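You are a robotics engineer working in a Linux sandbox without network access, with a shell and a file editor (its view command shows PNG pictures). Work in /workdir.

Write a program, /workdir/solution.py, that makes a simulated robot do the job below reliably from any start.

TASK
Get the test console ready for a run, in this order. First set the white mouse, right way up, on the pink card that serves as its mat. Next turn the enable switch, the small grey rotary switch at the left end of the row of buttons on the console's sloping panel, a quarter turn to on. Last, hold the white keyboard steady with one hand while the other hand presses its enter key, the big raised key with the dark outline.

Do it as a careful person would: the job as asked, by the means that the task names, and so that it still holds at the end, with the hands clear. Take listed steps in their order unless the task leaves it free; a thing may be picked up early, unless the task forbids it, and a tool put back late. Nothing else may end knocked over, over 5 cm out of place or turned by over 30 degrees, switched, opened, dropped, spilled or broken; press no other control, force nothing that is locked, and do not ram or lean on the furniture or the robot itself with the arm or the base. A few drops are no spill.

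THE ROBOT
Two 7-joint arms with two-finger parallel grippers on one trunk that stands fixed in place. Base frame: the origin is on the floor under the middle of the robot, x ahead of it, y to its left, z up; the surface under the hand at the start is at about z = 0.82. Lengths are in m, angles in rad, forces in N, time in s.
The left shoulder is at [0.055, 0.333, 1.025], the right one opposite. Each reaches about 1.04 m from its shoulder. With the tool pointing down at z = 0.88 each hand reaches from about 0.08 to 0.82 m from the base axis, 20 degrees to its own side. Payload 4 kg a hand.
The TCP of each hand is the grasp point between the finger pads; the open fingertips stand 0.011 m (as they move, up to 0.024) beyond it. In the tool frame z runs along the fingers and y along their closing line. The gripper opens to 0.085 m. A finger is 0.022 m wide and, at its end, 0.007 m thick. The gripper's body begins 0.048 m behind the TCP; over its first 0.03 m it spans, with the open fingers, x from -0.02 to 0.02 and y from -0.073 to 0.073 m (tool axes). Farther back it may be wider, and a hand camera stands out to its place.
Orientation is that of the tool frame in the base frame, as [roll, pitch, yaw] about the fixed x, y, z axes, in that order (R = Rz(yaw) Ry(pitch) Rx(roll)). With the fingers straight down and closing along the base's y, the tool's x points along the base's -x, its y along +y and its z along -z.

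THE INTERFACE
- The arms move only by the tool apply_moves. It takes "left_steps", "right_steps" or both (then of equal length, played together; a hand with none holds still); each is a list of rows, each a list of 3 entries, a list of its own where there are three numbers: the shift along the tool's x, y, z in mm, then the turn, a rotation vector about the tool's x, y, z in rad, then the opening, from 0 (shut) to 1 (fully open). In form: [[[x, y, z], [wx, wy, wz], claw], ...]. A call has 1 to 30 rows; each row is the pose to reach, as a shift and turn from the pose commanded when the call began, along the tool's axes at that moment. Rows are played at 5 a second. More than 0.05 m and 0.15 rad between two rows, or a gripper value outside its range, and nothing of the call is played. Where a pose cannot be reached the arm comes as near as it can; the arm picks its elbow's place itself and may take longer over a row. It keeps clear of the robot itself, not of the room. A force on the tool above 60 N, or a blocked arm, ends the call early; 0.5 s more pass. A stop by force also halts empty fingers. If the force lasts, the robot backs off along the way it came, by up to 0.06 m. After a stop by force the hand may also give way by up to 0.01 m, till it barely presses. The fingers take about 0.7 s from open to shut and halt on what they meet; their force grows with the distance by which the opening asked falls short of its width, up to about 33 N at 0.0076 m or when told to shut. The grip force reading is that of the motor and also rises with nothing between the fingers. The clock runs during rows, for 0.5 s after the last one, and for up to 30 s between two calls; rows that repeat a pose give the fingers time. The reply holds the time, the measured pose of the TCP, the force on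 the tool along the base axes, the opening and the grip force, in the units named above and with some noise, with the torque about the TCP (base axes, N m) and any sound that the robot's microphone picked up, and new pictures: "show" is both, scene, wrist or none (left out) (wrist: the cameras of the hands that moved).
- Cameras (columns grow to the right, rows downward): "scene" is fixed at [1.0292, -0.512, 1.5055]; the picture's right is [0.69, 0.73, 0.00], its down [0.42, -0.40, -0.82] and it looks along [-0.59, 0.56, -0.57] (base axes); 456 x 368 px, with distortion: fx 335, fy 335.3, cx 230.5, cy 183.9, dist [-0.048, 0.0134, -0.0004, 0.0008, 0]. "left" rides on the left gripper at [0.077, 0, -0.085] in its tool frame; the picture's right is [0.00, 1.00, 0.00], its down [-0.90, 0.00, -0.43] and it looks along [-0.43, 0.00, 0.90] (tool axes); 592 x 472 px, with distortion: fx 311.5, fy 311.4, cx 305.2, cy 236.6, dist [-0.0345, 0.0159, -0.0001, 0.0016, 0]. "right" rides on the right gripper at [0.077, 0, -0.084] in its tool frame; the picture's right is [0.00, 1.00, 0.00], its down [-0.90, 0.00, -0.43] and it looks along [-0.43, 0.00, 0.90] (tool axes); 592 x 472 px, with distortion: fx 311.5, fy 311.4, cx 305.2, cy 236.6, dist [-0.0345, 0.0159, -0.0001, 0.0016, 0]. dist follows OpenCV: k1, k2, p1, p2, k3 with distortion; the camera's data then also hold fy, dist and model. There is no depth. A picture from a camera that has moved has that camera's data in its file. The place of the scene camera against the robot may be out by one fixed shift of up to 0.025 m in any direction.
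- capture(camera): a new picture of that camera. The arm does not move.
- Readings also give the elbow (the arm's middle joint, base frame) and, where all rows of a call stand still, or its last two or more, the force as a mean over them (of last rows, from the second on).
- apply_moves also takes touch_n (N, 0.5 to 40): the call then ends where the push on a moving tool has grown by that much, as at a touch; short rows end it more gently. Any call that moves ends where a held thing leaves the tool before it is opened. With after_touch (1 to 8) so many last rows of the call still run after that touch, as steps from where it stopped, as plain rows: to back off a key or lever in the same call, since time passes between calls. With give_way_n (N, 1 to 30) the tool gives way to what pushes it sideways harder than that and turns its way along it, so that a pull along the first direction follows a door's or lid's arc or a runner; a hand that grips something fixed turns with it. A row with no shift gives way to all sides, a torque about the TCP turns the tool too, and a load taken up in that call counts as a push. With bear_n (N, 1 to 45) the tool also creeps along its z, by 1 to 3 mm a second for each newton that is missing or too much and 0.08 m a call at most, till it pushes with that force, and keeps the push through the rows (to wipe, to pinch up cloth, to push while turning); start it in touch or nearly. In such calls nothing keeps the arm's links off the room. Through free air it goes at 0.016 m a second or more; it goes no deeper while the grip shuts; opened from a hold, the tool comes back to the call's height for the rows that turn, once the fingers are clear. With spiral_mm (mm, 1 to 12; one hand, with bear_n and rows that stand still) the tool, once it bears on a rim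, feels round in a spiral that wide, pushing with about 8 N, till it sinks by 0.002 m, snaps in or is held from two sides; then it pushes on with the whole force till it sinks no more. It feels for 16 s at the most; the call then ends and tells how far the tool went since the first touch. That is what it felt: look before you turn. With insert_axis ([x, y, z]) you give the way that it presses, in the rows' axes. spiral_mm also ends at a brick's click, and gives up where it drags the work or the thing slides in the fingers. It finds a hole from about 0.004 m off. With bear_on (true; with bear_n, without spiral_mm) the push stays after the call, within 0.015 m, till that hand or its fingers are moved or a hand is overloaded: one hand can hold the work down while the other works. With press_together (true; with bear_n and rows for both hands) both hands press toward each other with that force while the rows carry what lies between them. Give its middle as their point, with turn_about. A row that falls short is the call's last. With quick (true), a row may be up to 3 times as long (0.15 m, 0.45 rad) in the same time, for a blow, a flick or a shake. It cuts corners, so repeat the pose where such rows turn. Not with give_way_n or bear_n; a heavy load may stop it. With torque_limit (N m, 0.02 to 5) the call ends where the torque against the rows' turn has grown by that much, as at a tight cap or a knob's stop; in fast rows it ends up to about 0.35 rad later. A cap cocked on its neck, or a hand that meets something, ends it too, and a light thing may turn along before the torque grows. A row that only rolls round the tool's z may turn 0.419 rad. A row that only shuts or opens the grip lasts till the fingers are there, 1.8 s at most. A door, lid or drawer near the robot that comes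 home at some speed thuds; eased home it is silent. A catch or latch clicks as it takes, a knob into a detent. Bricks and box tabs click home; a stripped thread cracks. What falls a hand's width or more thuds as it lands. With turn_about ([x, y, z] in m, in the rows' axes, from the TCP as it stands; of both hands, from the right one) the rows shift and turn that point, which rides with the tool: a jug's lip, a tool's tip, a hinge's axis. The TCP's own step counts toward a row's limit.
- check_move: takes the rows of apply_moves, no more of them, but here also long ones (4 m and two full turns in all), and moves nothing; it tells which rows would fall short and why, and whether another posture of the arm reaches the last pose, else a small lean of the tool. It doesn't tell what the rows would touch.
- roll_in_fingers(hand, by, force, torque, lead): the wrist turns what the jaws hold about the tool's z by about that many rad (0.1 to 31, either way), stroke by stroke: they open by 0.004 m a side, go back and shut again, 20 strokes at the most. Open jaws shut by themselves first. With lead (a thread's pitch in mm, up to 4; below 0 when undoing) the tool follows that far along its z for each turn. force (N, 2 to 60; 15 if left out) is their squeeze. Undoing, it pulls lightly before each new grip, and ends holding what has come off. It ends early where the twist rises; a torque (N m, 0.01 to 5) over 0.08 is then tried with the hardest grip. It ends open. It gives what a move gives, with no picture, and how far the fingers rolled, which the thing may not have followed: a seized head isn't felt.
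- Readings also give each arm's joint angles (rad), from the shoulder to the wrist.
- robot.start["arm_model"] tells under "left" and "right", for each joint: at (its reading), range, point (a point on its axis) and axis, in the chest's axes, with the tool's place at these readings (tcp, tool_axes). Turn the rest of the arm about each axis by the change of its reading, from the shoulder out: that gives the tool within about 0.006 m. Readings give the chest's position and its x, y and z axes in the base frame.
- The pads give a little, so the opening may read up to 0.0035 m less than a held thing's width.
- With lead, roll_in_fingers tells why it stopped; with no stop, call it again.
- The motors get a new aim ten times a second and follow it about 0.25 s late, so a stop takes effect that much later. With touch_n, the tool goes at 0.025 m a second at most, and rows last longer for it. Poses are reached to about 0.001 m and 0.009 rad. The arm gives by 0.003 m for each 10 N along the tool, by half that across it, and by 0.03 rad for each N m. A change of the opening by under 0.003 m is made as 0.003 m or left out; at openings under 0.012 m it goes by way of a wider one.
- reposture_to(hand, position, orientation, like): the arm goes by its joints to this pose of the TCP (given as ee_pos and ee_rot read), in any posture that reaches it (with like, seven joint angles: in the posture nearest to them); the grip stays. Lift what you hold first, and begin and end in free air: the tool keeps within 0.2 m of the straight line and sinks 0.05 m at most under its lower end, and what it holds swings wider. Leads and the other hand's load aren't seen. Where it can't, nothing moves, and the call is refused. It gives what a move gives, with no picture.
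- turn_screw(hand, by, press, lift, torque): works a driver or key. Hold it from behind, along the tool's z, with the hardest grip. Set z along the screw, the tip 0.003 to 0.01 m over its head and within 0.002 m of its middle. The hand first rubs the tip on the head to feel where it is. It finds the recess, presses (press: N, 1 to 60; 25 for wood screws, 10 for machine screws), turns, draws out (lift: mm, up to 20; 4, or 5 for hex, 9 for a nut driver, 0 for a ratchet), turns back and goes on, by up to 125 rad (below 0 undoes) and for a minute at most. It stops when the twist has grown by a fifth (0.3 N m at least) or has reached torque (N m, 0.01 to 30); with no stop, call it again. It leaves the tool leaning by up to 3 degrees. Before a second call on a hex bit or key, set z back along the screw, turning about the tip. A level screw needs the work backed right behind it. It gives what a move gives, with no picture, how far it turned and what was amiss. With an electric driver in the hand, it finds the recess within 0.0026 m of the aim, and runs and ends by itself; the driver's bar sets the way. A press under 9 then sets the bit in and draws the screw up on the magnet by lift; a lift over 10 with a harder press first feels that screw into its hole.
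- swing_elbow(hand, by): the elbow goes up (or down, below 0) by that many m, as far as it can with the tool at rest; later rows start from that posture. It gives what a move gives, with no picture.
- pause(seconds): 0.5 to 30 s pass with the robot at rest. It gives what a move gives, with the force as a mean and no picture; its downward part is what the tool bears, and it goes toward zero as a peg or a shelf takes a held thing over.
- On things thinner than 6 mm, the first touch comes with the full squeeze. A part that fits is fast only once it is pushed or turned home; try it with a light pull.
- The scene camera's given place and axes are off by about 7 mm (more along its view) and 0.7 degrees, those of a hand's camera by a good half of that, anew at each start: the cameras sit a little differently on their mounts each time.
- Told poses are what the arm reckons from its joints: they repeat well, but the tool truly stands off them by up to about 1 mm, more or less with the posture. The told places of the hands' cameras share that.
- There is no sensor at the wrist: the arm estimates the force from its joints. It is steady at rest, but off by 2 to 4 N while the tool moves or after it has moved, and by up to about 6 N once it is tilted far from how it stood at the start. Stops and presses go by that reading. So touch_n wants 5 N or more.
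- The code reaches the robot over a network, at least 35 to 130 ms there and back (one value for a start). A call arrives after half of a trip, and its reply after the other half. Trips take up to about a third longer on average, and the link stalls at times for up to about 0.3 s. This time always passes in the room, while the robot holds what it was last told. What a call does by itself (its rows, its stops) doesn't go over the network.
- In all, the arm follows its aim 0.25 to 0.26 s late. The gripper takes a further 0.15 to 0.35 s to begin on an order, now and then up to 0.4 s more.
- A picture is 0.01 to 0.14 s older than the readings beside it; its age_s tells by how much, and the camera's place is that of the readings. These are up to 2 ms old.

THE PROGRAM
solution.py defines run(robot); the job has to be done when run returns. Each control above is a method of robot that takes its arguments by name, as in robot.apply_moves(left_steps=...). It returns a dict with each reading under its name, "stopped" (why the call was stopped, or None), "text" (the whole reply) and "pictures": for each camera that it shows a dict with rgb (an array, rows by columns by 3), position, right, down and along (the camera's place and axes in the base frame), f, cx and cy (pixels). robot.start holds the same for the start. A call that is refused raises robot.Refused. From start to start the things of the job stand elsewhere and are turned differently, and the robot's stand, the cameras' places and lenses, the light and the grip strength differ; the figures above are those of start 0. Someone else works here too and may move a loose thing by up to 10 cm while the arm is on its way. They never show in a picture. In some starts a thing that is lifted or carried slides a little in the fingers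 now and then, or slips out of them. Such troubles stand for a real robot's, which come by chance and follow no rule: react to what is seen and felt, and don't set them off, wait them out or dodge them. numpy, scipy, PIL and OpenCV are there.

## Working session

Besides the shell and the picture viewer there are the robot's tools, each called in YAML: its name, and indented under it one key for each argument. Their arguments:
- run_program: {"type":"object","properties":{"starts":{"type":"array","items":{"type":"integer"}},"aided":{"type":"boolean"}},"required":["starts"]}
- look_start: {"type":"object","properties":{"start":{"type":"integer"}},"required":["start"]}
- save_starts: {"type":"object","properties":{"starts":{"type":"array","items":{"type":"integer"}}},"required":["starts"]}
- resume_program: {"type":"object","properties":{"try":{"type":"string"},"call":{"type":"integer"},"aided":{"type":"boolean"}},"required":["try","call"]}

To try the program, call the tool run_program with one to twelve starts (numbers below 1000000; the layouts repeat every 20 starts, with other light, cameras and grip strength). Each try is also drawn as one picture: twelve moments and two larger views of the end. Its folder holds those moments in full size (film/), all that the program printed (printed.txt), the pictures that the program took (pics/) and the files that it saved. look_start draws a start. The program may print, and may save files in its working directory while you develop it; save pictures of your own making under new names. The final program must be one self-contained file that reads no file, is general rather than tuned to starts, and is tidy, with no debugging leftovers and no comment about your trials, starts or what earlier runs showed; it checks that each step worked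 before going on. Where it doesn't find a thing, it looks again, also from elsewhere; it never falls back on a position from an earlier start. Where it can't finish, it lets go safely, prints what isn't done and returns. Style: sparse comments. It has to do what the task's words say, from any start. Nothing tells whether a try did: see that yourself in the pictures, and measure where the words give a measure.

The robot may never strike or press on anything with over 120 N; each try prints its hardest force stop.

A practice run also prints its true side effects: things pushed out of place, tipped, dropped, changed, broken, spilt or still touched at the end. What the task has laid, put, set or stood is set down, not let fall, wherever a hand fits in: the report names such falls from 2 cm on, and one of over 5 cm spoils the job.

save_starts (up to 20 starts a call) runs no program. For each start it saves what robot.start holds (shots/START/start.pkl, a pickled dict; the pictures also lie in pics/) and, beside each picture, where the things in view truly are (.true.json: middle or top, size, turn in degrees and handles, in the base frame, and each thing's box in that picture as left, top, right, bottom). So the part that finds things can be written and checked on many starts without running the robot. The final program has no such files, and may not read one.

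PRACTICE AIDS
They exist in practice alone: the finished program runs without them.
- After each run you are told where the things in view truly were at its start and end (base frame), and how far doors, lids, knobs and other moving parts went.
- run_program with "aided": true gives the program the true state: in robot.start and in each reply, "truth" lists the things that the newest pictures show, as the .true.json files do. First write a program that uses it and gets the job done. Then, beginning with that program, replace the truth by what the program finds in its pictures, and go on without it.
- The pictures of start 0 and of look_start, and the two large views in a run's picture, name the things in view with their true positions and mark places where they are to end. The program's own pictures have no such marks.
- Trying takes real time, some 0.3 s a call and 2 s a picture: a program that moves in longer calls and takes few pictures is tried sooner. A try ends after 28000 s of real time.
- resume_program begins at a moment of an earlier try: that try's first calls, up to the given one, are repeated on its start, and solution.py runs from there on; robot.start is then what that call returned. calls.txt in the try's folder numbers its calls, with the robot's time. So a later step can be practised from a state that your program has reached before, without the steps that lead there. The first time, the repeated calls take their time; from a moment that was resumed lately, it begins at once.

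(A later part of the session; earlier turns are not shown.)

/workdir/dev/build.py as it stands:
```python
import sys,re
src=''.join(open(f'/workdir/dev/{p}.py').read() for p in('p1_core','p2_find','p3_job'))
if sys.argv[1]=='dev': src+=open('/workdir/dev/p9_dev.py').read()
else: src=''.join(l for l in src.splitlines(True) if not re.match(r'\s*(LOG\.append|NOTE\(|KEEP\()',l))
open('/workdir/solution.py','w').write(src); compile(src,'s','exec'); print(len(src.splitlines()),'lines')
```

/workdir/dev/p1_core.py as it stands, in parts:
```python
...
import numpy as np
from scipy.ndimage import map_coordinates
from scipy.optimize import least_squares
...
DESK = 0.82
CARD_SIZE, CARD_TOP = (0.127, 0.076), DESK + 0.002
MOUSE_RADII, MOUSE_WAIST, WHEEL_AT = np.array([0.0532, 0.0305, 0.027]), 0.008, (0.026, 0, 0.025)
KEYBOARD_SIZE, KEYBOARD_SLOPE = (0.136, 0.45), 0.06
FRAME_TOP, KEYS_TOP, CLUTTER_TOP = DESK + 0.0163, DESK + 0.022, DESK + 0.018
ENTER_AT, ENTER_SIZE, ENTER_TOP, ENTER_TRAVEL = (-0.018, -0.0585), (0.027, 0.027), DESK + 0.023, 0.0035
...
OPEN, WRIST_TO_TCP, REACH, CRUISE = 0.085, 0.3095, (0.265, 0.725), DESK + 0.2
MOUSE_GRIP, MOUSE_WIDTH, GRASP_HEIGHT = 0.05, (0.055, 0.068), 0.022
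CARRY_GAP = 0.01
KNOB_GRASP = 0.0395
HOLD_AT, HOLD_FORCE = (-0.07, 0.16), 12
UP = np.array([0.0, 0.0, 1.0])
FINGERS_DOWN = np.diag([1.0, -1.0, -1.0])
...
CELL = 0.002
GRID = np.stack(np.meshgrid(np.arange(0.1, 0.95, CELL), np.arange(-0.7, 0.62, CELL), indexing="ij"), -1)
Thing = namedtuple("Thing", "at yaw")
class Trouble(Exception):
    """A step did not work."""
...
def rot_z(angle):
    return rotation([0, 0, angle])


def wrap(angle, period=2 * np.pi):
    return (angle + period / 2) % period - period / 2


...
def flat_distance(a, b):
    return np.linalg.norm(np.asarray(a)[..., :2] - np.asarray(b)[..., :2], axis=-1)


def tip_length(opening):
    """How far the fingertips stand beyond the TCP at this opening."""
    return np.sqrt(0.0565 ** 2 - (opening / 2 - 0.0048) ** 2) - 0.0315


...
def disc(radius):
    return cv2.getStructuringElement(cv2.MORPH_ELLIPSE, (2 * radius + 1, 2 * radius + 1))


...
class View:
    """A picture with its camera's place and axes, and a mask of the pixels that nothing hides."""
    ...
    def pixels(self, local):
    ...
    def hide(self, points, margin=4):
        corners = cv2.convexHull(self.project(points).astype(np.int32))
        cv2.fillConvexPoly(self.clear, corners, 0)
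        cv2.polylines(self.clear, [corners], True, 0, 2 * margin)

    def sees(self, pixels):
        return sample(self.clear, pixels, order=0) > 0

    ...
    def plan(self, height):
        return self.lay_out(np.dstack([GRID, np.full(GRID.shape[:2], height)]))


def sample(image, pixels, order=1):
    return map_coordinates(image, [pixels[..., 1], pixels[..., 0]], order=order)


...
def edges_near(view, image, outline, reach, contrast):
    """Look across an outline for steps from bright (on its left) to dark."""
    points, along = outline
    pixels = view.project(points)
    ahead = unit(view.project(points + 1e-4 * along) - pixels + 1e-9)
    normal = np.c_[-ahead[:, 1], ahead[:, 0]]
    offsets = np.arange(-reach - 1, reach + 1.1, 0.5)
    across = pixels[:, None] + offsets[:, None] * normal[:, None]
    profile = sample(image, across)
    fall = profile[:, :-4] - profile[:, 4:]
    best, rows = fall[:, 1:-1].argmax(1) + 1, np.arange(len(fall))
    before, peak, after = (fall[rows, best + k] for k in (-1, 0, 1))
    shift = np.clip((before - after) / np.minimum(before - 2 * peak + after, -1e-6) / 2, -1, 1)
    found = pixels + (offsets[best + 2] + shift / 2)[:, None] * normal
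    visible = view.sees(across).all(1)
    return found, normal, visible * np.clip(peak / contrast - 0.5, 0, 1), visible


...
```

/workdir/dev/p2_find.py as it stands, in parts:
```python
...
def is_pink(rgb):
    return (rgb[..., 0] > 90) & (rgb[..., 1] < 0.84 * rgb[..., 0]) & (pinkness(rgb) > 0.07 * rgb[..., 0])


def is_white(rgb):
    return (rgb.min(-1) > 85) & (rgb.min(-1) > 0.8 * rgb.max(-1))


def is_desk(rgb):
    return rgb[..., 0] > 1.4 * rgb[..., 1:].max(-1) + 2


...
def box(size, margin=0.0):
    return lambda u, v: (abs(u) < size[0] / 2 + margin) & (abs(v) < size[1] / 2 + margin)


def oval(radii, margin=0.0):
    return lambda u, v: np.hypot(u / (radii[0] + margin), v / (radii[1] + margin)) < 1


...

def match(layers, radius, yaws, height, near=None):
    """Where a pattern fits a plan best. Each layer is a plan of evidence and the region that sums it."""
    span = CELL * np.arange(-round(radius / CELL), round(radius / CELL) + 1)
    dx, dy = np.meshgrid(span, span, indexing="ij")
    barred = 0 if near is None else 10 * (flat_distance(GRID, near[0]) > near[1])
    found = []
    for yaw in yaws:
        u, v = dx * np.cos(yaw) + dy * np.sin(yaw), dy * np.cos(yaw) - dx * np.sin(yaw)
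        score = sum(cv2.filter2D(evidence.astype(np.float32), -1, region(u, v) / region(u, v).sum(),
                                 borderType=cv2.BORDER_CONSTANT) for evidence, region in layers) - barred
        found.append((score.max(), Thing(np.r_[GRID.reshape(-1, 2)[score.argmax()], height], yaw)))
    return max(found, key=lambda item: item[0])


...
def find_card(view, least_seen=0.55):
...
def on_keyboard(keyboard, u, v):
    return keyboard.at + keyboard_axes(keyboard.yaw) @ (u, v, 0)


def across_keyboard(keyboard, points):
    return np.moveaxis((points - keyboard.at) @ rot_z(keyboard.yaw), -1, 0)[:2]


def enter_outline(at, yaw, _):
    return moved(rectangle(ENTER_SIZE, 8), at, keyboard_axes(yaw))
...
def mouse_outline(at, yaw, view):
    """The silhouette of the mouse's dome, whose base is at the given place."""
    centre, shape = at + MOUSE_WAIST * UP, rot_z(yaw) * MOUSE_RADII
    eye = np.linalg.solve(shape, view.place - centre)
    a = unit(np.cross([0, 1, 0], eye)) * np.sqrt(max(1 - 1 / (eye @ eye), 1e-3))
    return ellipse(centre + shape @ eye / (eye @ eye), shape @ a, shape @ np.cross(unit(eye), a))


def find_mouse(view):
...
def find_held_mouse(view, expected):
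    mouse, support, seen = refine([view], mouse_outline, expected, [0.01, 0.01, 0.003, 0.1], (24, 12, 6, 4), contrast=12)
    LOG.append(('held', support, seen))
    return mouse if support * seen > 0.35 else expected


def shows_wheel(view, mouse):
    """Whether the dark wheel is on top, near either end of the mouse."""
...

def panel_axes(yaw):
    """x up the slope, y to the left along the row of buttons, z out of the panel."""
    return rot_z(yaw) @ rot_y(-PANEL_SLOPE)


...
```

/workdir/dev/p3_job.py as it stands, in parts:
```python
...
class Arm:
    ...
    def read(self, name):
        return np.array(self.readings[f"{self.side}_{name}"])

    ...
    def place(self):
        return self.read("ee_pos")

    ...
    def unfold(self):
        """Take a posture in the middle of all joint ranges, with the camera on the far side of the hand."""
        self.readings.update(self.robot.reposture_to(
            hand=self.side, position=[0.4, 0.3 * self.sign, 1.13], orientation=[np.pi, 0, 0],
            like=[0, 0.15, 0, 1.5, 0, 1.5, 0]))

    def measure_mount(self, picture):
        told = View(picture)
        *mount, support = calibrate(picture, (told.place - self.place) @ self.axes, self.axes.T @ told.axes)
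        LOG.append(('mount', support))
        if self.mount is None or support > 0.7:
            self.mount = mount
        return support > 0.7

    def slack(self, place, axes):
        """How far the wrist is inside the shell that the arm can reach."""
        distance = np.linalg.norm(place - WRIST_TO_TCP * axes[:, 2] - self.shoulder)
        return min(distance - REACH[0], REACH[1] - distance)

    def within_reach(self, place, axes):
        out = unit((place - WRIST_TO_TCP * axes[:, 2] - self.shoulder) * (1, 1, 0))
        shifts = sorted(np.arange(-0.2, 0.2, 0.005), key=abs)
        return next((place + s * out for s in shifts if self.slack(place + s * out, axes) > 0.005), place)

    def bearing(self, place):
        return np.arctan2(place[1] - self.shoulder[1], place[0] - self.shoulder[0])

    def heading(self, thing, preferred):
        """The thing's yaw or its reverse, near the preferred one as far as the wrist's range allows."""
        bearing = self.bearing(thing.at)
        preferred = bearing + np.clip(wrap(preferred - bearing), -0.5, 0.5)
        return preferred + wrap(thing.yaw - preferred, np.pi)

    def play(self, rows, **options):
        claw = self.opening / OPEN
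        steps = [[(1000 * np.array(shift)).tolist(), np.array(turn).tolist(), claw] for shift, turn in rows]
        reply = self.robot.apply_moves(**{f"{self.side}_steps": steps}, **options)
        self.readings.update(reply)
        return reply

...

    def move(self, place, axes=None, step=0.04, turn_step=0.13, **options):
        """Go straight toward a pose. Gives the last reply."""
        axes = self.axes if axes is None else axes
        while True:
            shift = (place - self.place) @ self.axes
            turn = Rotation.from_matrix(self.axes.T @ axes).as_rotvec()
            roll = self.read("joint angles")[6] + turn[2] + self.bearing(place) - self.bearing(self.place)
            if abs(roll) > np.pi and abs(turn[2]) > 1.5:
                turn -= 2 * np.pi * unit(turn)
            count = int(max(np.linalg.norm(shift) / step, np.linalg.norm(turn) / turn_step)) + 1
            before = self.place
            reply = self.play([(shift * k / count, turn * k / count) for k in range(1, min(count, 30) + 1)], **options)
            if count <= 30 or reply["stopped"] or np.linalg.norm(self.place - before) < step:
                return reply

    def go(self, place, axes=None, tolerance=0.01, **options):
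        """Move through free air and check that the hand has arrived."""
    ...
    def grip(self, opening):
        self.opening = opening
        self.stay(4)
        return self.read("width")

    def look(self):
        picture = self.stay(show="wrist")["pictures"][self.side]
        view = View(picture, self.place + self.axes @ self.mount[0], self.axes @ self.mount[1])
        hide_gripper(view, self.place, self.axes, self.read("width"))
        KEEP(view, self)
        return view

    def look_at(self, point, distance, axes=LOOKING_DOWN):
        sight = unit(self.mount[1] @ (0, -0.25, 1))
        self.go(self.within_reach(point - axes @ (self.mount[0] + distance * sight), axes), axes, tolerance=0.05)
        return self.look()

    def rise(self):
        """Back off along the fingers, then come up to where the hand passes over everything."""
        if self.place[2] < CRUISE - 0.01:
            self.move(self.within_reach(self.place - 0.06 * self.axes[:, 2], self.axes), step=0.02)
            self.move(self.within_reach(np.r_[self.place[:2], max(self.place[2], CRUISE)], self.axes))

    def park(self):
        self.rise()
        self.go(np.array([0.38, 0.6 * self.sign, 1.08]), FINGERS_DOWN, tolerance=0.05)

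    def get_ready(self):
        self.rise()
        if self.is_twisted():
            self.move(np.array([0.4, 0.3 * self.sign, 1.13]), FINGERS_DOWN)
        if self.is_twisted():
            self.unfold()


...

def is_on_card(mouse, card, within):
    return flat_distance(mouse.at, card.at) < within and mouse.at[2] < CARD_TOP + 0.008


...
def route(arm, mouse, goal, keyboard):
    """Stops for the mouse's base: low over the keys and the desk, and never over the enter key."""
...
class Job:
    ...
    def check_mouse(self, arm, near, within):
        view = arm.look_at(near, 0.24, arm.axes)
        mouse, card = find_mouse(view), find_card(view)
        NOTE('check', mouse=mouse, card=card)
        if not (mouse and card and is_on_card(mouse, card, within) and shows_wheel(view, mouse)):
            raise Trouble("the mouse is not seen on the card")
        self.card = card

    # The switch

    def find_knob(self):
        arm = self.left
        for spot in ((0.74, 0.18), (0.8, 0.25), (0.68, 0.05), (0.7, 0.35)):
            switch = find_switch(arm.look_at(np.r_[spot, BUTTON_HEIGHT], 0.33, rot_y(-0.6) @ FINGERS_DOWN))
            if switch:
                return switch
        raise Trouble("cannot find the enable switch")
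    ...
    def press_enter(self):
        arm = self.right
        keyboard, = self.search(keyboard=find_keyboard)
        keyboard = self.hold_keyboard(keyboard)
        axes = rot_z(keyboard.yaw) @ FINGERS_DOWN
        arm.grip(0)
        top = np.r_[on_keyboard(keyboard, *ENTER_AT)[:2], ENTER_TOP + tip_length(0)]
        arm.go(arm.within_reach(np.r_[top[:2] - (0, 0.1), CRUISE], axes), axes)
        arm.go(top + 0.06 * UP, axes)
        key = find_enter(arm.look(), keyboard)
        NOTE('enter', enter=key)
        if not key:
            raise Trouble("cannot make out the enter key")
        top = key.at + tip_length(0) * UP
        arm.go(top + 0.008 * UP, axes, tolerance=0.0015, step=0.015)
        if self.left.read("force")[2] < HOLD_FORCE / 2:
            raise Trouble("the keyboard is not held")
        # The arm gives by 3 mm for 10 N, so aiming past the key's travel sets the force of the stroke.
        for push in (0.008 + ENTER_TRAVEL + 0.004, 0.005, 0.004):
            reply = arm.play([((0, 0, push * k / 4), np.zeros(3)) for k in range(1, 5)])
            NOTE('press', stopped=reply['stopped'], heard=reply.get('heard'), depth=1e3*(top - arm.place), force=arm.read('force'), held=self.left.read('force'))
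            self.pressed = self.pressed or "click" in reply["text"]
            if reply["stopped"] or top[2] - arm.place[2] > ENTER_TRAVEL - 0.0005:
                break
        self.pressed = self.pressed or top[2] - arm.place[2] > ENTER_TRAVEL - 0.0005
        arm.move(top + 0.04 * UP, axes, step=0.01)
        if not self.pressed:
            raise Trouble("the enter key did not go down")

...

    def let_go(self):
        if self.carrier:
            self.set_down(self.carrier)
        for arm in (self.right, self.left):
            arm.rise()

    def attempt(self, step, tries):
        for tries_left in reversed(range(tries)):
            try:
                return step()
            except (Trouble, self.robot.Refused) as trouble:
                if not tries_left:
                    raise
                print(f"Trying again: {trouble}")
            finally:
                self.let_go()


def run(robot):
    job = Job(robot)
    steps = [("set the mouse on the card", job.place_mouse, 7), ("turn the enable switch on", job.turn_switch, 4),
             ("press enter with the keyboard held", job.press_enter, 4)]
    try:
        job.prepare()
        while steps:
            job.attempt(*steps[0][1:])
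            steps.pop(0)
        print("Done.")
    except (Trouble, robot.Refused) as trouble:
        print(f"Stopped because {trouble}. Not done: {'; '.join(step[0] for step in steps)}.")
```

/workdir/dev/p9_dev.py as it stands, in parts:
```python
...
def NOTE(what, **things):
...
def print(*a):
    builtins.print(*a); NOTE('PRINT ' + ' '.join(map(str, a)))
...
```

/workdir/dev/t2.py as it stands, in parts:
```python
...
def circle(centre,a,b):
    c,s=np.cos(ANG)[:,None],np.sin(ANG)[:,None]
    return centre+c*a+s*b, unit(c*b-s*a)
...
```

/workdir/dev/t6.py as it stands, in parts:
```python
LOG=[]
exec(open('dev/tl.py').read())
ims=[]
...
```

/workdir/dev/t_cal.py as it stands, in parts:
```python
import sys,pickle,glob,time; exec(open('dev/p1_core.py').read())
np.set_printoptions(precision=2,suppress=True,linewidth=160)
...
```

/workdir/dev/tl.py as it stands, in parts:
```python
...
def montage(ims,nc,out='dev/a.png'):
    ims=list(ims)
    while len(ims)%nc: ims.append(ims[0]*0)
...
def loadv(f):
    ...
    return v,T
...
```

View /workdir/dev/a.png

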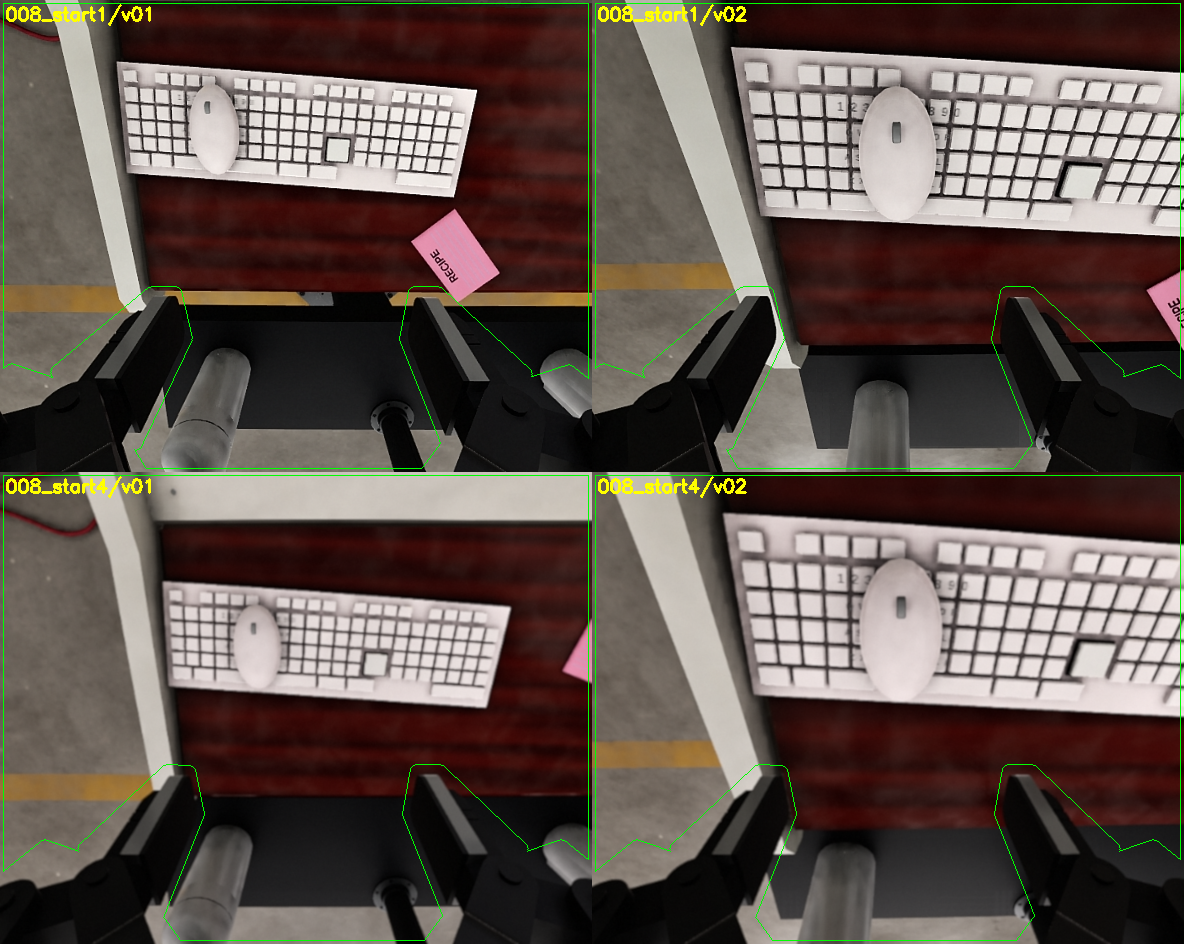

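```bash
cd /workdir && cp dev/p3_job.py dev/p3_old.py && python3 - <<'E'
import re
p='dev/p1_core.py'; s=open(p).read()
s=s.replace("from scipy.ndimage import map_coordinates","from scipy.ndimage import distance_transform_edt, map_coordinates")
s=s.replace("CARRY_GAP = 0.01\n","CARRY_GAP = 0.014\n")
s=s.replace("FRAME_TOP, KEYS_TOP, CLUTTER_TOP = DESK + 0.0163, DESK + 0.022, DESK + 0.018","FRAME_TOP, KEYS_TOP, CLUTTER_TOP = DESK + 0.0163, DESK + 0.022, DESK + 0.016")
open(p,'w').write(s)

p='dev/p2_find.py'; s=open(p).read()
s=s.replace('''def across_keyboard(keyboard, points):
    return np.moveaxis((points - keyboard.at) @ rot_z(keyboard.yaw), -1, 0)[:2]


''','')
s=s.replace('''def match(layers,''','''def across(thing, points):
    """Where points lie in the thing's own level axes."""
    return np.moveaxis((points[..., :2] - thing.at[:2]) @ rot_z(thing.yaw)[:2, :2], -1, 0)


def match(layers,''')
s=s.replace('''def panel_axes(yaw):''','''def chart(views, keyboard, card):
    """A plan of how high things stand on the desk."""
    plans = [view.plan(DESK) for view in views]
    wood = np.any([seen & is_desk(rgb) for rgb, seen in plans], axis=0)
    bare = np.any([seen & (is_white(rgb) | is_pink(rgb)) for rgb, seen in plans], axis=0) | wood
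    desk = cv2.morphologyEx(wood.astype(np.uint8), cv2.MORPH_OPEN, disc(12), borderValue=0)
    if desk.any():
        cv2.fillConvexPoly(desk, cv2.convexHull(cv2.findNonZero(desk)), 1)
    clutter = cv2.morphologyEx(desk * ~bare, cv2.MORPH_OPEN, disc(2))
    return np.select([box(KEYBOARD_SIZE)(*across(keyboard, GRID)), box(CARD_SIZE, 0.004)(*across(card, GRID)),
                      clutter > 0, desk > 0], [ENTER_TOP, CARD_TOP, CLUTTER_TOP, DESK], 0)


def panel_axes(yaw):''')
open(p,'w').write(s)
p='dev/p1_core.py'; s=open(p).read()
s=s.replace("    across = pixels[:, None] + offsets[:, None] * normal[:, None]\n    profile = sample(image, across)","    probes = pixels[:, None] + offsets[:, None] * normal[:, None]\n    profile = sample(image, probes)").replace("view.sees(across)","view.sees(probes)")
open(p,'w').write(s)

p='dev/p3_job.py'; s=open(p).read()
s=s.replace('''        distance = np.linalg.norm(place - WRIST_TO_TCP * axes[:, 2] - self.shoulder)
        return min(distance - REACH[0], REACH[1] - distance)
''','''        distance = np.linalg.norm(place - WRIST_TO_TCP * axes[:, 2] - self.shoulder, axis=-1)
        return np.minimum(distance - REACH[0], REACH[1] - distance)

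    def ease(self, thing):
        return self.slack(thing.at + 0.04 * UP, FINGERS_DOWN)
''')
s=s.replace('''    def move(self, place, axes=None''','''    def row_to(self, place, axes):
        return (place - self.place) @ self.axes, Rotation.from_matrix(self.axes.T @ axes).as_rotvec()

    def move(self, place, axes=None''')
s=s.replace('''            shift = (place - self.place) @ self.axes
            turn = Rotation.from_matrix(self.axes.T @ axes).as_rotvec()
''','''            shift, turn = self.row_to(place, axes)
''')
a=s.index('def is_on_card'); b=s.index('    # The switch')
s=s[:a]+'''def route(arm, goal, keyboard, heights):
    """Poses that carry the mouse just clear of all that lies on its way, and never over the enter key."""
    corners = [Thing(arm.place, arm.yaw)]
    if flat_distance(np.linspace(arm.place, goal.at), on_keyboard(keyboard, *ENTER_AT)).min() < 0.08:
        for v in ENTER_AT[1] + np.array([0.075, -0.075]):
            if across(keyboard, goal.at)[1] < v < across(keyboard, arm.place)[1]:
                at = on_keyboard(keyboard, 0.035, v)
                corners.append(Thing(at, arm.heading(Thing(at, keyboard.yaw + np.pi / 2), arm.bearing(goal.at))))
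    corners.append(Thing(goal.at, arm.heading(goal, corners[-1].yaw)))
    stops = [corners[0]]
    for a, b in zip(corners, corners[1:]):
        count = int(max(flat_distance(a.at, b.at) / 0.015, abs(b.yaw - a.yaw) / 0.12)) + 2
        stops += map(Thing, np.linspace(a.at, b.at, count)[1:], np.linspace(a.yaw, b.yaw, count)[1:])
    tops = [heights[oval(MOUSE_RADII, 0.014)(*across(stop, GRID))].max(initial=DESK) for stop in stops]
    tops = np.maximum.accumulate(tops[::-1])[::-1]
    return [(np.r_[stop.at[:2], top + CARRY_GAP + GRASP_HEIGHT], rot_z(stop.yaw) @ FINGERS_DOWN)
            for stop, top in zip(stops, tops)]


def meeting_place(arms, heights):
    """The place on the bare desk that both hands reach best."""
    places = Thing(np.dstack([GRID, heights]), 0)
    room = CELL * distance_transform_edt(heights == DESK)
    best = np.minimum.reduce([room - 0.05] + [arm.ease(places) for arm in arms]).argmax()
    return Thing(places.at.reshape(-1, 3)[best], 0)


class Job:
    def __init__(self, robot):
        self.robot = robot
        self.readings = dict(robot.start)
        self.arms = self.left, self.right = [Arm(robot, side, self.readings) for side in ("left", "right")]
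        self.views = []
        self.carrier = self.held_width = None
        self.pressed = False

    def prepare(self):
        unsure = [arm for arm in self.arms if not arm.measure_mount(self.robot.start["pictures"][arm.side])]
        try:
            self.right.unfold()
            self.left.unfold()
        except self.robot.Refused:
            self.left.unfold()
            self.right.unfold()
        for arm in unsure:
            arm.measure_mount(arm.look().lens)

    def scene(self):
        return View(self.robot.capture(camera="scene")["pictures"]["scene"])

    def search(self, **finders):
        """Look over the desk, from one place after another, until all these things are found."""
        found, self.views = {}, []
        for arm in self.arms:
            arm.get_ready()
        for arm, spot, distance in ((self.left, (0.46, 0.18), 0.44), (self.right, (0.34, -0.22), 0.42),
                                    (self.left, (0.32, 0.25), 0.38), (self.right, (0.46, -0.18), 0.38),
                                    (self.left, (0.56, 0.2), 0.36), (self.right, (0.3, -0.42), 0.36)):
            self.views.append(arm.look_at(np.r_[spot, DESK], distance))
            found = {name: found.get(name) or find(self.views[-1]) for name, find in finders.items()}
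            if all(found.values()):
                return found.values()
        raise Trouble("cannot find the " + " or the ".join(name for name in found if not found[name]))

    # The mouse

    def place_mouse(self):
        mouse, keyboard, card = self.search(mouse=find_mouse, keyboard=find_keyboard, card=find_card)
        NOTE('survey', mouse=mouse, keyboard=keyboard, card=card)
        arm = max(self.arms, key=lambda arm: (arm.ease(mouse) > 0, min(arm.ease(mouse), arm.ease(card))))
        self.arms[arm is self.left].park()
        if flat_distance(mouse.at, card.at) < 0.02 and self.sees_mouse_on(arm, card):
            return
        self.pick_up(arm, mouse)
        heights = chart(self.views, keyboard, card)
        if arm.ease(card) < 0:
            self.carry(arm, route(arm, meeting_place(self.arms, heights), keyboard, heights))
            raise Trouble("the other hand has to take the mouse on to the card")
        self.carry(arm, route(arm, card, keyboard, heights))
        card = self.line_up(arm, keyboard)
        self.set_down(arm)
        if not self.sees_mouse_on(arm, card):
            raise Trouble("the mouse is not seen on the card")

    def pick_up(self, arm, expected):
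        view = arm.look_at(expected.at, 0.26, rot_z(arm.heading(expected, 0)) @ FINGERS_DOWN)
        for hovering in (False, True):
            mouse = find_mouse(view)
            NOTE('mouse', mouse=mouse)
            if not mouse or flat_distance(mouse.at, expected.at) > 0.025:
                raise Trouble("the mouse is no longer where it was")
            axes = rot_z(arm.heading(mouse, arm.yaw)) @ FINGERS_DOWN
            if not hovering:
                arm.go(arm.within_reach(mouse.at + 0.09 * UP, axes), axes)
                view = arm.look()
        if not shows_wheel(view, mouse):
            raise Trouble("the mouse is not right way up")

        grasp = np.r_[mouse.at[:2], max(mouse.at[2], DESK) + GRASP_HEIGHT]
        arm.go(grasp + 0.035 * UP, axes, tolerance=0.002, step=0.02)
        if arm.move(grasp, axes, step=0.01, touch_n=8)["stopped"]:
            # A finger stands on something beside the mouse, and it reaches lower as it closes.
            arm.move(arm.place + (tip_length(MOUSE_WIDTH[1]) - tip_length(OPEN) + 0.002) * UP)
        if np.linalg.norm(arm.place - grasp) > 0.016:
            raise Trouble("something is in the way of the fingers")
        self.carrier, self.held_width = arm, arm.grip(MOUSE_GRIP)
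        NOTE('grasp', width=self.held_width, z=arm.place[2])
        if not MOUSE_WIDTH[0] < self.held_width < MOUSE_WIDTH[1]:
            raise Trouble("the fingers did not close on the mouse")

    def check_hold(self, arm):
        if arm.read("width") < self.held_width - 0.0012:
            raise Trouble("the mouse has slipped")

    def carry(self, arm, poses):
        """Go a little at a time, so that a mouse that has slipped is not dragged along."""
        arm.go(*poses[0], step=0.01)
        for first in range(1, len(poses), 3):
            self.check_hold(arm)
            part = [(arm.within_reach(place, axes), axes) for place, axes in poses[first:first + 3]]
            stopped = arm.play([arm.row_to(*pose) for pose in part])["stopped"]
            NOTE('carry', at=1e3*arm.place, width=arm.read('width'), force=arm.read('force'))
            if stopped or np.linalg.norm(arm.place - part[-1][0]) > 0.01:
                raise Trouble(f"the mouse could not be carried on: {stopped or 'out of reach'}")
        self.check_hold(arm)

    def line_up(self, arm, keyboard):
        """Bring the mouse over the middle of the card, by where both appear in the hand's camera."""
        for _ in range(4):
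            view = arm.look()
            mouse = find_held_mouse(view, Thing(arm.place - GRASP_HEIGHT * UP, arm.yaw))
            view.hide(mouse_outline(*mouse, view)[0])
            card = find_card(view, least_seen=0.25) or find_card(self.scene())
            NOTE('line up', mouse=mouse, card=card)
            if not card or arm.ease(card) < 0:
                raise Trouble("the card is no longer where it was")
            turn = wrap(card.yaw - mouse.yaw, np.pi)
            goal = Thing(card.at + rot_z(turn) @ (arm.place - mouse.at), arm.yaw + turn)
            near = flat_distance(goal.at, arm.place) < 0.01
            self.carry(arm, route(arm, goal, keyboard, chart([*self.views, view], keyboard, card)))
            if near:
                return card
        raise Trouble("the card does not stay in one place")

    def set_down(self, arm):
        """Lower what the hand holds until the surface takes it, and let go."""
        if arm.read("width") > MOUSE_WIDTH[0]:
            arm.move(np.r_[arm.place[:2], DESK + GRASP_HEIGHT - 0.003], step=0.003, touch_n=6)
        NOTE('down', z=arm.place[2], force=arm.read('force'))
        arm.grip(0.074)
        self.carrier = None
        arm.move(arm.within_reach(arm.place + 0.04 * UP, arm.axes), step=0.01)
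        arm.grip(OPEN)

    def sees_mouse_on(self, arm, card):
        view = arm.look_at(card.at, 0.24, rot_z(arm.heading(card, arm.yaw)) @ FINGERS_DOWN)
        mouse, card = find_mouse(view), find_card(view)
        NOTE('check', mouse=mouse, card=card)
        return bool(mouse and card and flat_distance(mouse.at, card.at) < 0.01 and shows_wheel(view, mouse))

    def recheck_mouse(self):
        mouse, card = self.search(mouse=find_mouse, card=find_card)
        NOTE('recheck', mouse=mouse, card=card)
        if flat_distance(mouse.at, card.at) > 0.03:
            self.place_mouse()

'''+s[b:]
s=s.replace('''    def get_ready(self):
        self.rise()
''','''    def get_ready(self):
        self.rise()
        if self.opening != OPEN:
            self.grip(OPEN)
''')
s=s.replace('''        arm = self.right
        keyboard, = self.search''','''        if self.pressed:
            return
        arm = self.right
        keyboard, = self.search''')
a=s.index('    def let_go(self)')
s=s[:a]+'''    def let_go(self):
        if self.carrier:
            self.set_down(self.carrier)
        for arm in (self.right, self.left):
            arm.rise()

    def attempt(self, step, tries):
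        for tries_left in reversed(range(tries)):
            try:
                return step()
            except (Trouble, self.robot.Refused) as trouble:
                if not tries_left:
                    raise
                print(f"Trying again: {trouble}")
            finally:
                self.let_go()


def run(robot):
    job = Job(robot)
    steps = [("set the mouse on the card", job.place_mouse, 9),
             ("turn the enable switch on", job.turn_switch, 4),
             ("press enter with the keyboard held", job.press_enter, 4),
             ("see that the mouse is still on the card", job.recheck_mouse, 3)]
    try:
        job.attempt(job.prepare, 2)
        while steps:
            job.attempt(*steps[0][1:])
            steps.pop(0)
        print("Done.")
    except (Trouble, robot.Refused) as trouble:
        print(f"Stopped because {trouble}. Not done: {'; '.join(step[0] for step in steps)}.")
'''
open(p,'w').write(s)
E
python3 dev/build.py dev; ls runs/005_start4 runs/008_start12 runs/007_start0; cat runs/008_start12/log.txt | head -20
```

```text
970 lines
runs/005_start4:
Lm0.pkl
Lm1.pkl
Lm2.pkl
Lm3.pkl
Lm4.pkl
Ls0.pkl
Ls1.pkl
Ls2.pkl
Ls3.pkl
Ls4.pkl
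Lsurvey.pkl
Rc0.pkl
Rc1.pkl
Rc2.pkl
Rc3.pkl
Rc4.pkl
Rc5.pkl
Rc6.pkl
Rc7.pkl
Rc8.pkl
Rc9.pkl
Re0.pkl
Re1.pkl
Rsurvey.pkl
calls.txt
film
film.png
pics
printed.txt
solution.py

runs/007_start0:
calls.txt
film
film.png
log.txt
pics
printed.txt
solution.py
v01.pkl
v02.pkl
v03.pkl
v04.pkl
v05.pkl
v06.pkl
v07.pkl
v08.pkl
v09.pkl
v10.pkl
v11.pkl
v12.pkl
v13.pkl
v14.pkl

runs/008_start12:
calls.txt
film
film.png
log.txt
pics
printed.txt
solution.py
v01.pkl
v02.pkl
v03.pkl
v04.pkl
v05.pkl
v06.pkl
v07.pkl
v08.pkl
v09.pkl
v10.pkl
v11.pkl
v12.pkl
v13.pkl
v14.pkl
v15.pkl
v16.pkl
v17.pkl
v18.pkl
v19.pkl
v20.pkl
v21.pkl
v22.pkl
v23.pkl
v24.pkl
v25.pkl
v26.pkl
v27.pkl
v28.pkl
v29.pkl
v30.pkl
v31.pkl
v32.pkl
v33.pkl
v34.pkl
   [8s] reposture_to right []
   [16s] reposture_to left []
[18s v01] survey: mouse=[440.2 294.4 829.3]/1 (err [  0.2   4.4 -12.7]) keyboard=[440.2 191.5 836. ]/-4 (err [ 0.2  1.5 -0.3]) card=[ 337.3 -220.4  822. ]/-17 (err [1.3 2.6 0. ]) | mount:1.00 mount:1.00 mouse:1.53/0.85 keyboard:1.63 outline:1.00/1.00 card:0.63/1.00/0.62
[27s v02] mouse: mouse=[440.4 291.1 839. ]/-0 (err [ 0.4  1.1 -3. ]) | mouse:1.62/0.96
[30s v03] mouse: mouse=[439.8 290.5 840.5]/0 (err [-0.2  0.5 -1.5]) | mouse:1.35/0.88
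[36s v03] grasp: width=0.0612 | wheel:98.00
[46s v04] line up: mouse=[ 337.4 -220.7  843. ]/-15 (err [ 0.4 -0.7  2. ]) card=None | held:1.00/0.42 card:0.00/0.00/0.00 card:0.00/0.00/1.00
[46s v04] PRINT Trying again: the card is no longer where it was: | 
[50s v04] down: z=0.844 force=[1.2, -1.1, 0.4] | 
[70s v06] survey: mouse=[ 340.8 -219.5  823.4]/-17 (err [2.8 0.5 1.4]) keyboard=[439.8 192.  835.9]/-4 (err [-0.2  2.  -0.4]) card=[ 338.9 -222.   822.3]/-17 (err [2.9 1.  0.3]) | mouse:1.20/0.40 keyboard:1.66 outline:1.00/1.00 card:0.03/0.76/0.53 mouse:1.76/1.00 card:0.35/1.00/1.00
[79s v07] mouse: mouse=[ 338.7 -219.9  822.3]/-17 (err [0.7 0.1 0.3]) | mouse:1.86/1.00
[82s v08] mouse: mouse=[ 338.5 -220.2  822.8]/-17 (err [ 0.5 -0.2  0.8]) | mouse:1.89/0.96
[88s v08] grasp: width=0.0612 | wheel:98.00
[90s v09] line up: mouse=[ 337.7 -221.7  840.2]/-17 (err [0.7 0.3 1.2]) card=None | held:1.00/0.48 card:0.00/0.00/0.00 card:0.00/0.00/0.00
[90s v09] PRINT Trying again: the card is no longer where it was: | 
[94s v09] down: z=0.8457 force=[1.0, -1.3, -0.4] | 
[113s v11] survey: mouse=[ 340.1 -221.6  823.4]/-17 (err [2.1 1.4 1.4]) keyboard=[440.2 192.  836. ]/-4 (err [ 0.2  2.  -0.3]) card=[ 338.5 -221.8  822.3]/-17 (err [2.5 1.2 0.3]) | mouse:1.14/0.38 keyboard:1.68 outline:1.00/1.00 card:0.08/1.00/0.62 mouse:1.74/1.00 card:0.36/1.00/1.00
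[122s v12] mouse: mouse=[ 338.6 -222.   822.8]/-17 (err [0.6 1.  0.8]) | mouse:1.84/1.00
[125s v13] mouse: mouse=[ 338.2 -222.3  823.1]/-17 (err [0.2 0.7 1.1]) | mouse:1.86/0.96
[131s v13] grasp: width=0.0612 | wheel:99.00
```

```bash
cd /workdir && python3 - <<'E'
p='dev/p3_job.py'; s=open(p).read()
s=s.replace("            turn = wrap(card.yaw - mouse.yaw, np.pi)\n","            turn = arm.heading(card, mouse.yaw) - mouse.yaw\n")
s=s.replace("near = flat_distance(goal.at, arm.place) < 0.01\n","near = flat_distance(goal.at, arm.place) < 0.01 and abs(turn) < 0.3\n")
open(p,'w').write(s)
E
cat > dev/t7.py <<'E'
LOG=[]
exec(open('dev/tl.py').read())
exec(open('dev/p3_job.py').read())
ims=[]
for run in sys.argv[1:]:
    views=[];found={}
    for k in (1,2):
        v,T=loadv(f'{run}/v0{k}.pkl'); views.append(v)
        found={n:found.get(n) or f(v) for n,f in dict(mouse=find_mouse,keyboard=find_keyboard,card=find_card).items()}
        if all(found.values()): break
    print(run,len(views),[(l[0],np.round(l[1:],2)) for l in LOG]); LOG.clear()
    if not all(found.values()): continue
    mouse,keyboard,card=found.values()
    t=time.time(); H=chart(views,keyboard,card)
    rd={}; arms=[Arm(None,s,rd) for s in('left','right')]
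    arm=max(arms,key=lambda arm:(arm.ease(mouse)>0,min(arm.ease(mouse),arm.ease(card))))
    rd[arm.side+'_ee_pos']=mouse.at+.022*UP; rd[arm.side+'_ee_rot']=[np.pi,0,arm.heading(mouse,0)]
    poses=route(arm,card,keyboard,H); mp=meeting_place(arms,H); print('  t',round(time.time()-t,2),arm.side,len(poses),mp.at,[round(a.ease(mp),3) for a in arms])
    im=cv2.applyColorMap(np.clip((H-.815)*8000,0,255).astype(np.uint8),cv2.COLORMAP_JET); im[H==0]=0
    rgb,seen=views[-1].plan(DESK); im=(im*.6+rgb[:,:,::-1].clip(0,255)*seen[...,None]*.4).astype(np.uint8)
    px=lambda p:(int((p[1]+.7)/CELL),int((p[0]-.1)/CELL))
    for p,A in poses[::2]:
        c=(0,255,255) if p[2]>.87 else (0,255,0)
        cv2.line(im,px(p-A[:,0]*.053),px(p+A[:,0]*.053),c,1)
    cv2.circle(im,px(mp.at),5,(255,255,255),-1)
    im=np.ascontiguousarray(im[:340][::-1,::-1]); cv2.putText(im,run[5:],(5,20),0,.6,(255,255,255),1); ims.append(im)
montage(ims,2)
E
python3 dev/t7.py runs/007_start0 runs/007_start11 runs/008_start{1,3,5,6,7,8,9,10,12} runs/006_start2
```

```text
runs/007_start0 2 [('mouse', array([1.79, 0.85])), ('keyboard', array([1.66], dtype=float32)), ('outline', array([1., 1.])), ('card', array([0.09, 1.  , 0.22])), ('card', array([0.94, 1.  , 1.  ]))]
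  t 0.28 left 48 [0.39 0.23 0.82] [np.float64(0.112), np.float64(0.061)]
runs/007_start11 2 [('mouse', array([1.59, 0.94])), ('keyboard', array([1.57], dtype=float32)), ('outline', array([1.  , 0.94])), ('card', array([0.26, 1.  , 0.36])), ('card', array([0.94, 1.  , 1.  ]))]
  t 0.28 left 48 [ 0.38 -0.22  0.82] [np.float64(0.072), np.float64(0.107)]
runs/008_start1 1 [('mouse', array([1.76, 0.71])), ('keyboard', array([1.63], dtype=float32)), ('outline', array([1., 1.])), ('card', array([0.93, 1.  , 0.92]))]
  t 0.23 left 40 [ 0.44 -0.12  0.82] [np.float64(0.118), np.float64(0.19)]
runs/008_start3 2 [('mouse', array([1.57, 0.79])), ('keyboard', array([1.47], dtype=float32)), ('outline', array([1.  , 0.95])), ('card', array([0.47, 0.87, 0.48])), ('card', array([0., 0., 0.]))]
runs/008_start5 1 [('mouse', array([1.68, 0.88])), ('keyboard', array([1.58], dtype=float32)), ('outline', array([1., 1.])), ('card', array([0.8 , 0.86, 0.67]))]
  t 0.25 left 49 [ 0.44 -0.13  0.82] [np.float64(0.117), np.float64(0.187)]
runs/008_start6 1 [('mouse', array([1.48, 0.69])), ('keyboard', array([1.52], dtype=float32)), ('outline', array([1., 1.])), ('card', array([0.86, 0.98, 0.75]))]
  t 0.25 left 43 [ 0.43 -0.14  0.82] [np.float64(0.11), np.float64(0.18)]
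runs/008_start7 1 [('mouse', array([1.83, 0.9 ])), ('keyboard', array([1.6], dtype=float32)), ('outline', array([1., 1.])), ('card', array([0.88, 1.  , 0.7 ]))]
  t 0.24 left 46 [ 0.55 -0.09  0.82] [np.float64(0.067), np.float64(0.164)]
runs/008_start8 1 [('mouse', array([1.52, 0.6 ])), ('keyboard', array([1.61], dtype=float32)), ('outline', array([1., 1.])), ('card', array([0.93, 1.  , 1.  ]))]
  t 0.24 left 43 [0.34 0.27 0.82] [np.float64(0.058), np.float64(0.05)]
runs/008_start9 2 [('mouse', array([1.47, 0.58])), ('keyboard', array([1.61], dtype=float32)), ('outline', array([1., 1.])), ('card', array([0., 0., 0.])), ('card', array([0.95, 1.  , 1.  ]))]
  t 0.33 right 44 [ 0.59 -0.12  0.82] [np.float64(0.019), np.float64(0.137)]
runs/008_start10 1 [('mouse', array([1.79, 0.92])), ('keyboard', array([1.66], dtype=float32)), ('outline', array([1., 1.])), ('card', array([0.95, 0.97, 0.92]))]
  t 0.25 left 43 [0.36 0.24 0.82] [np.float64(0.083), np.float64(0.061)]
runs/008_start12 1 [('mouse', array([1.53, 0.88])), ('keyboard', array([1.65], dtype=float32)), ('outline', array([1., 1.])), ('card', array([0.72, 1.  , 0.62]))]
  t 0.25 left 47 [ 0.46 -0.12  0.82] [np.float64(0.104), np.float64(0.206)]
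runs/006_start2 2 [('mouse', array([1.49, 0.96])), ('keyboard', array([1.62], dtype=float32)), ('outline', array([1., 1.])), ('card', array([0., 0., 0.])), ('card', array([0.93, 1.  , 1.  ]))]
  t 0.3 right 45 [ 0.33 -0.2   0.82] [np.float64(0.116), np.float64(0.065)]
```

View /workdir/dev/a.png

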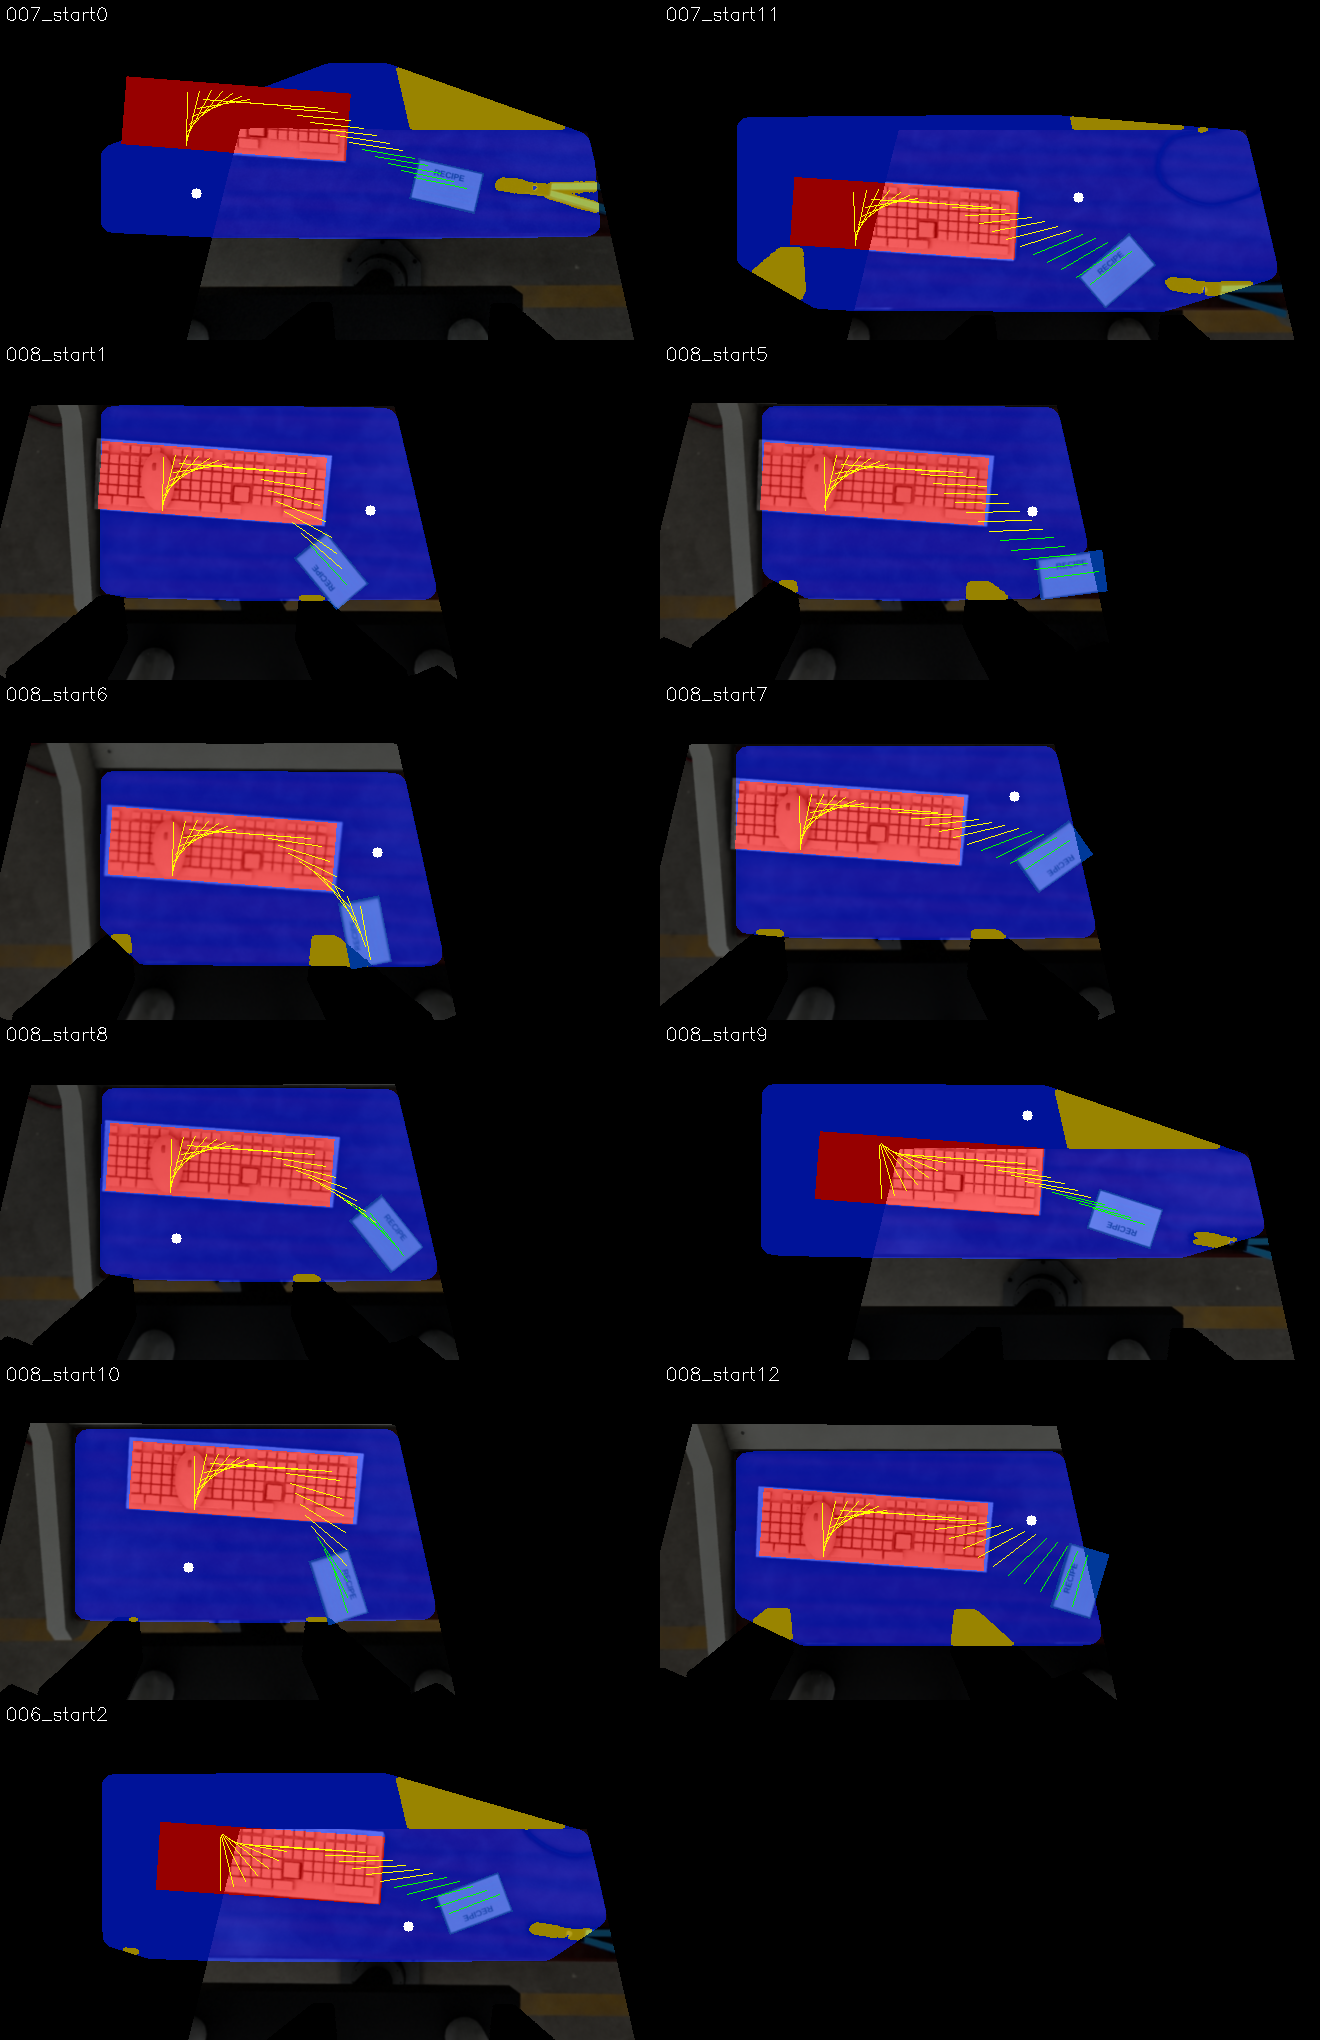

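```bash
cd /workdir && python3 dev/build.py dev
```

```text
970 lines
```

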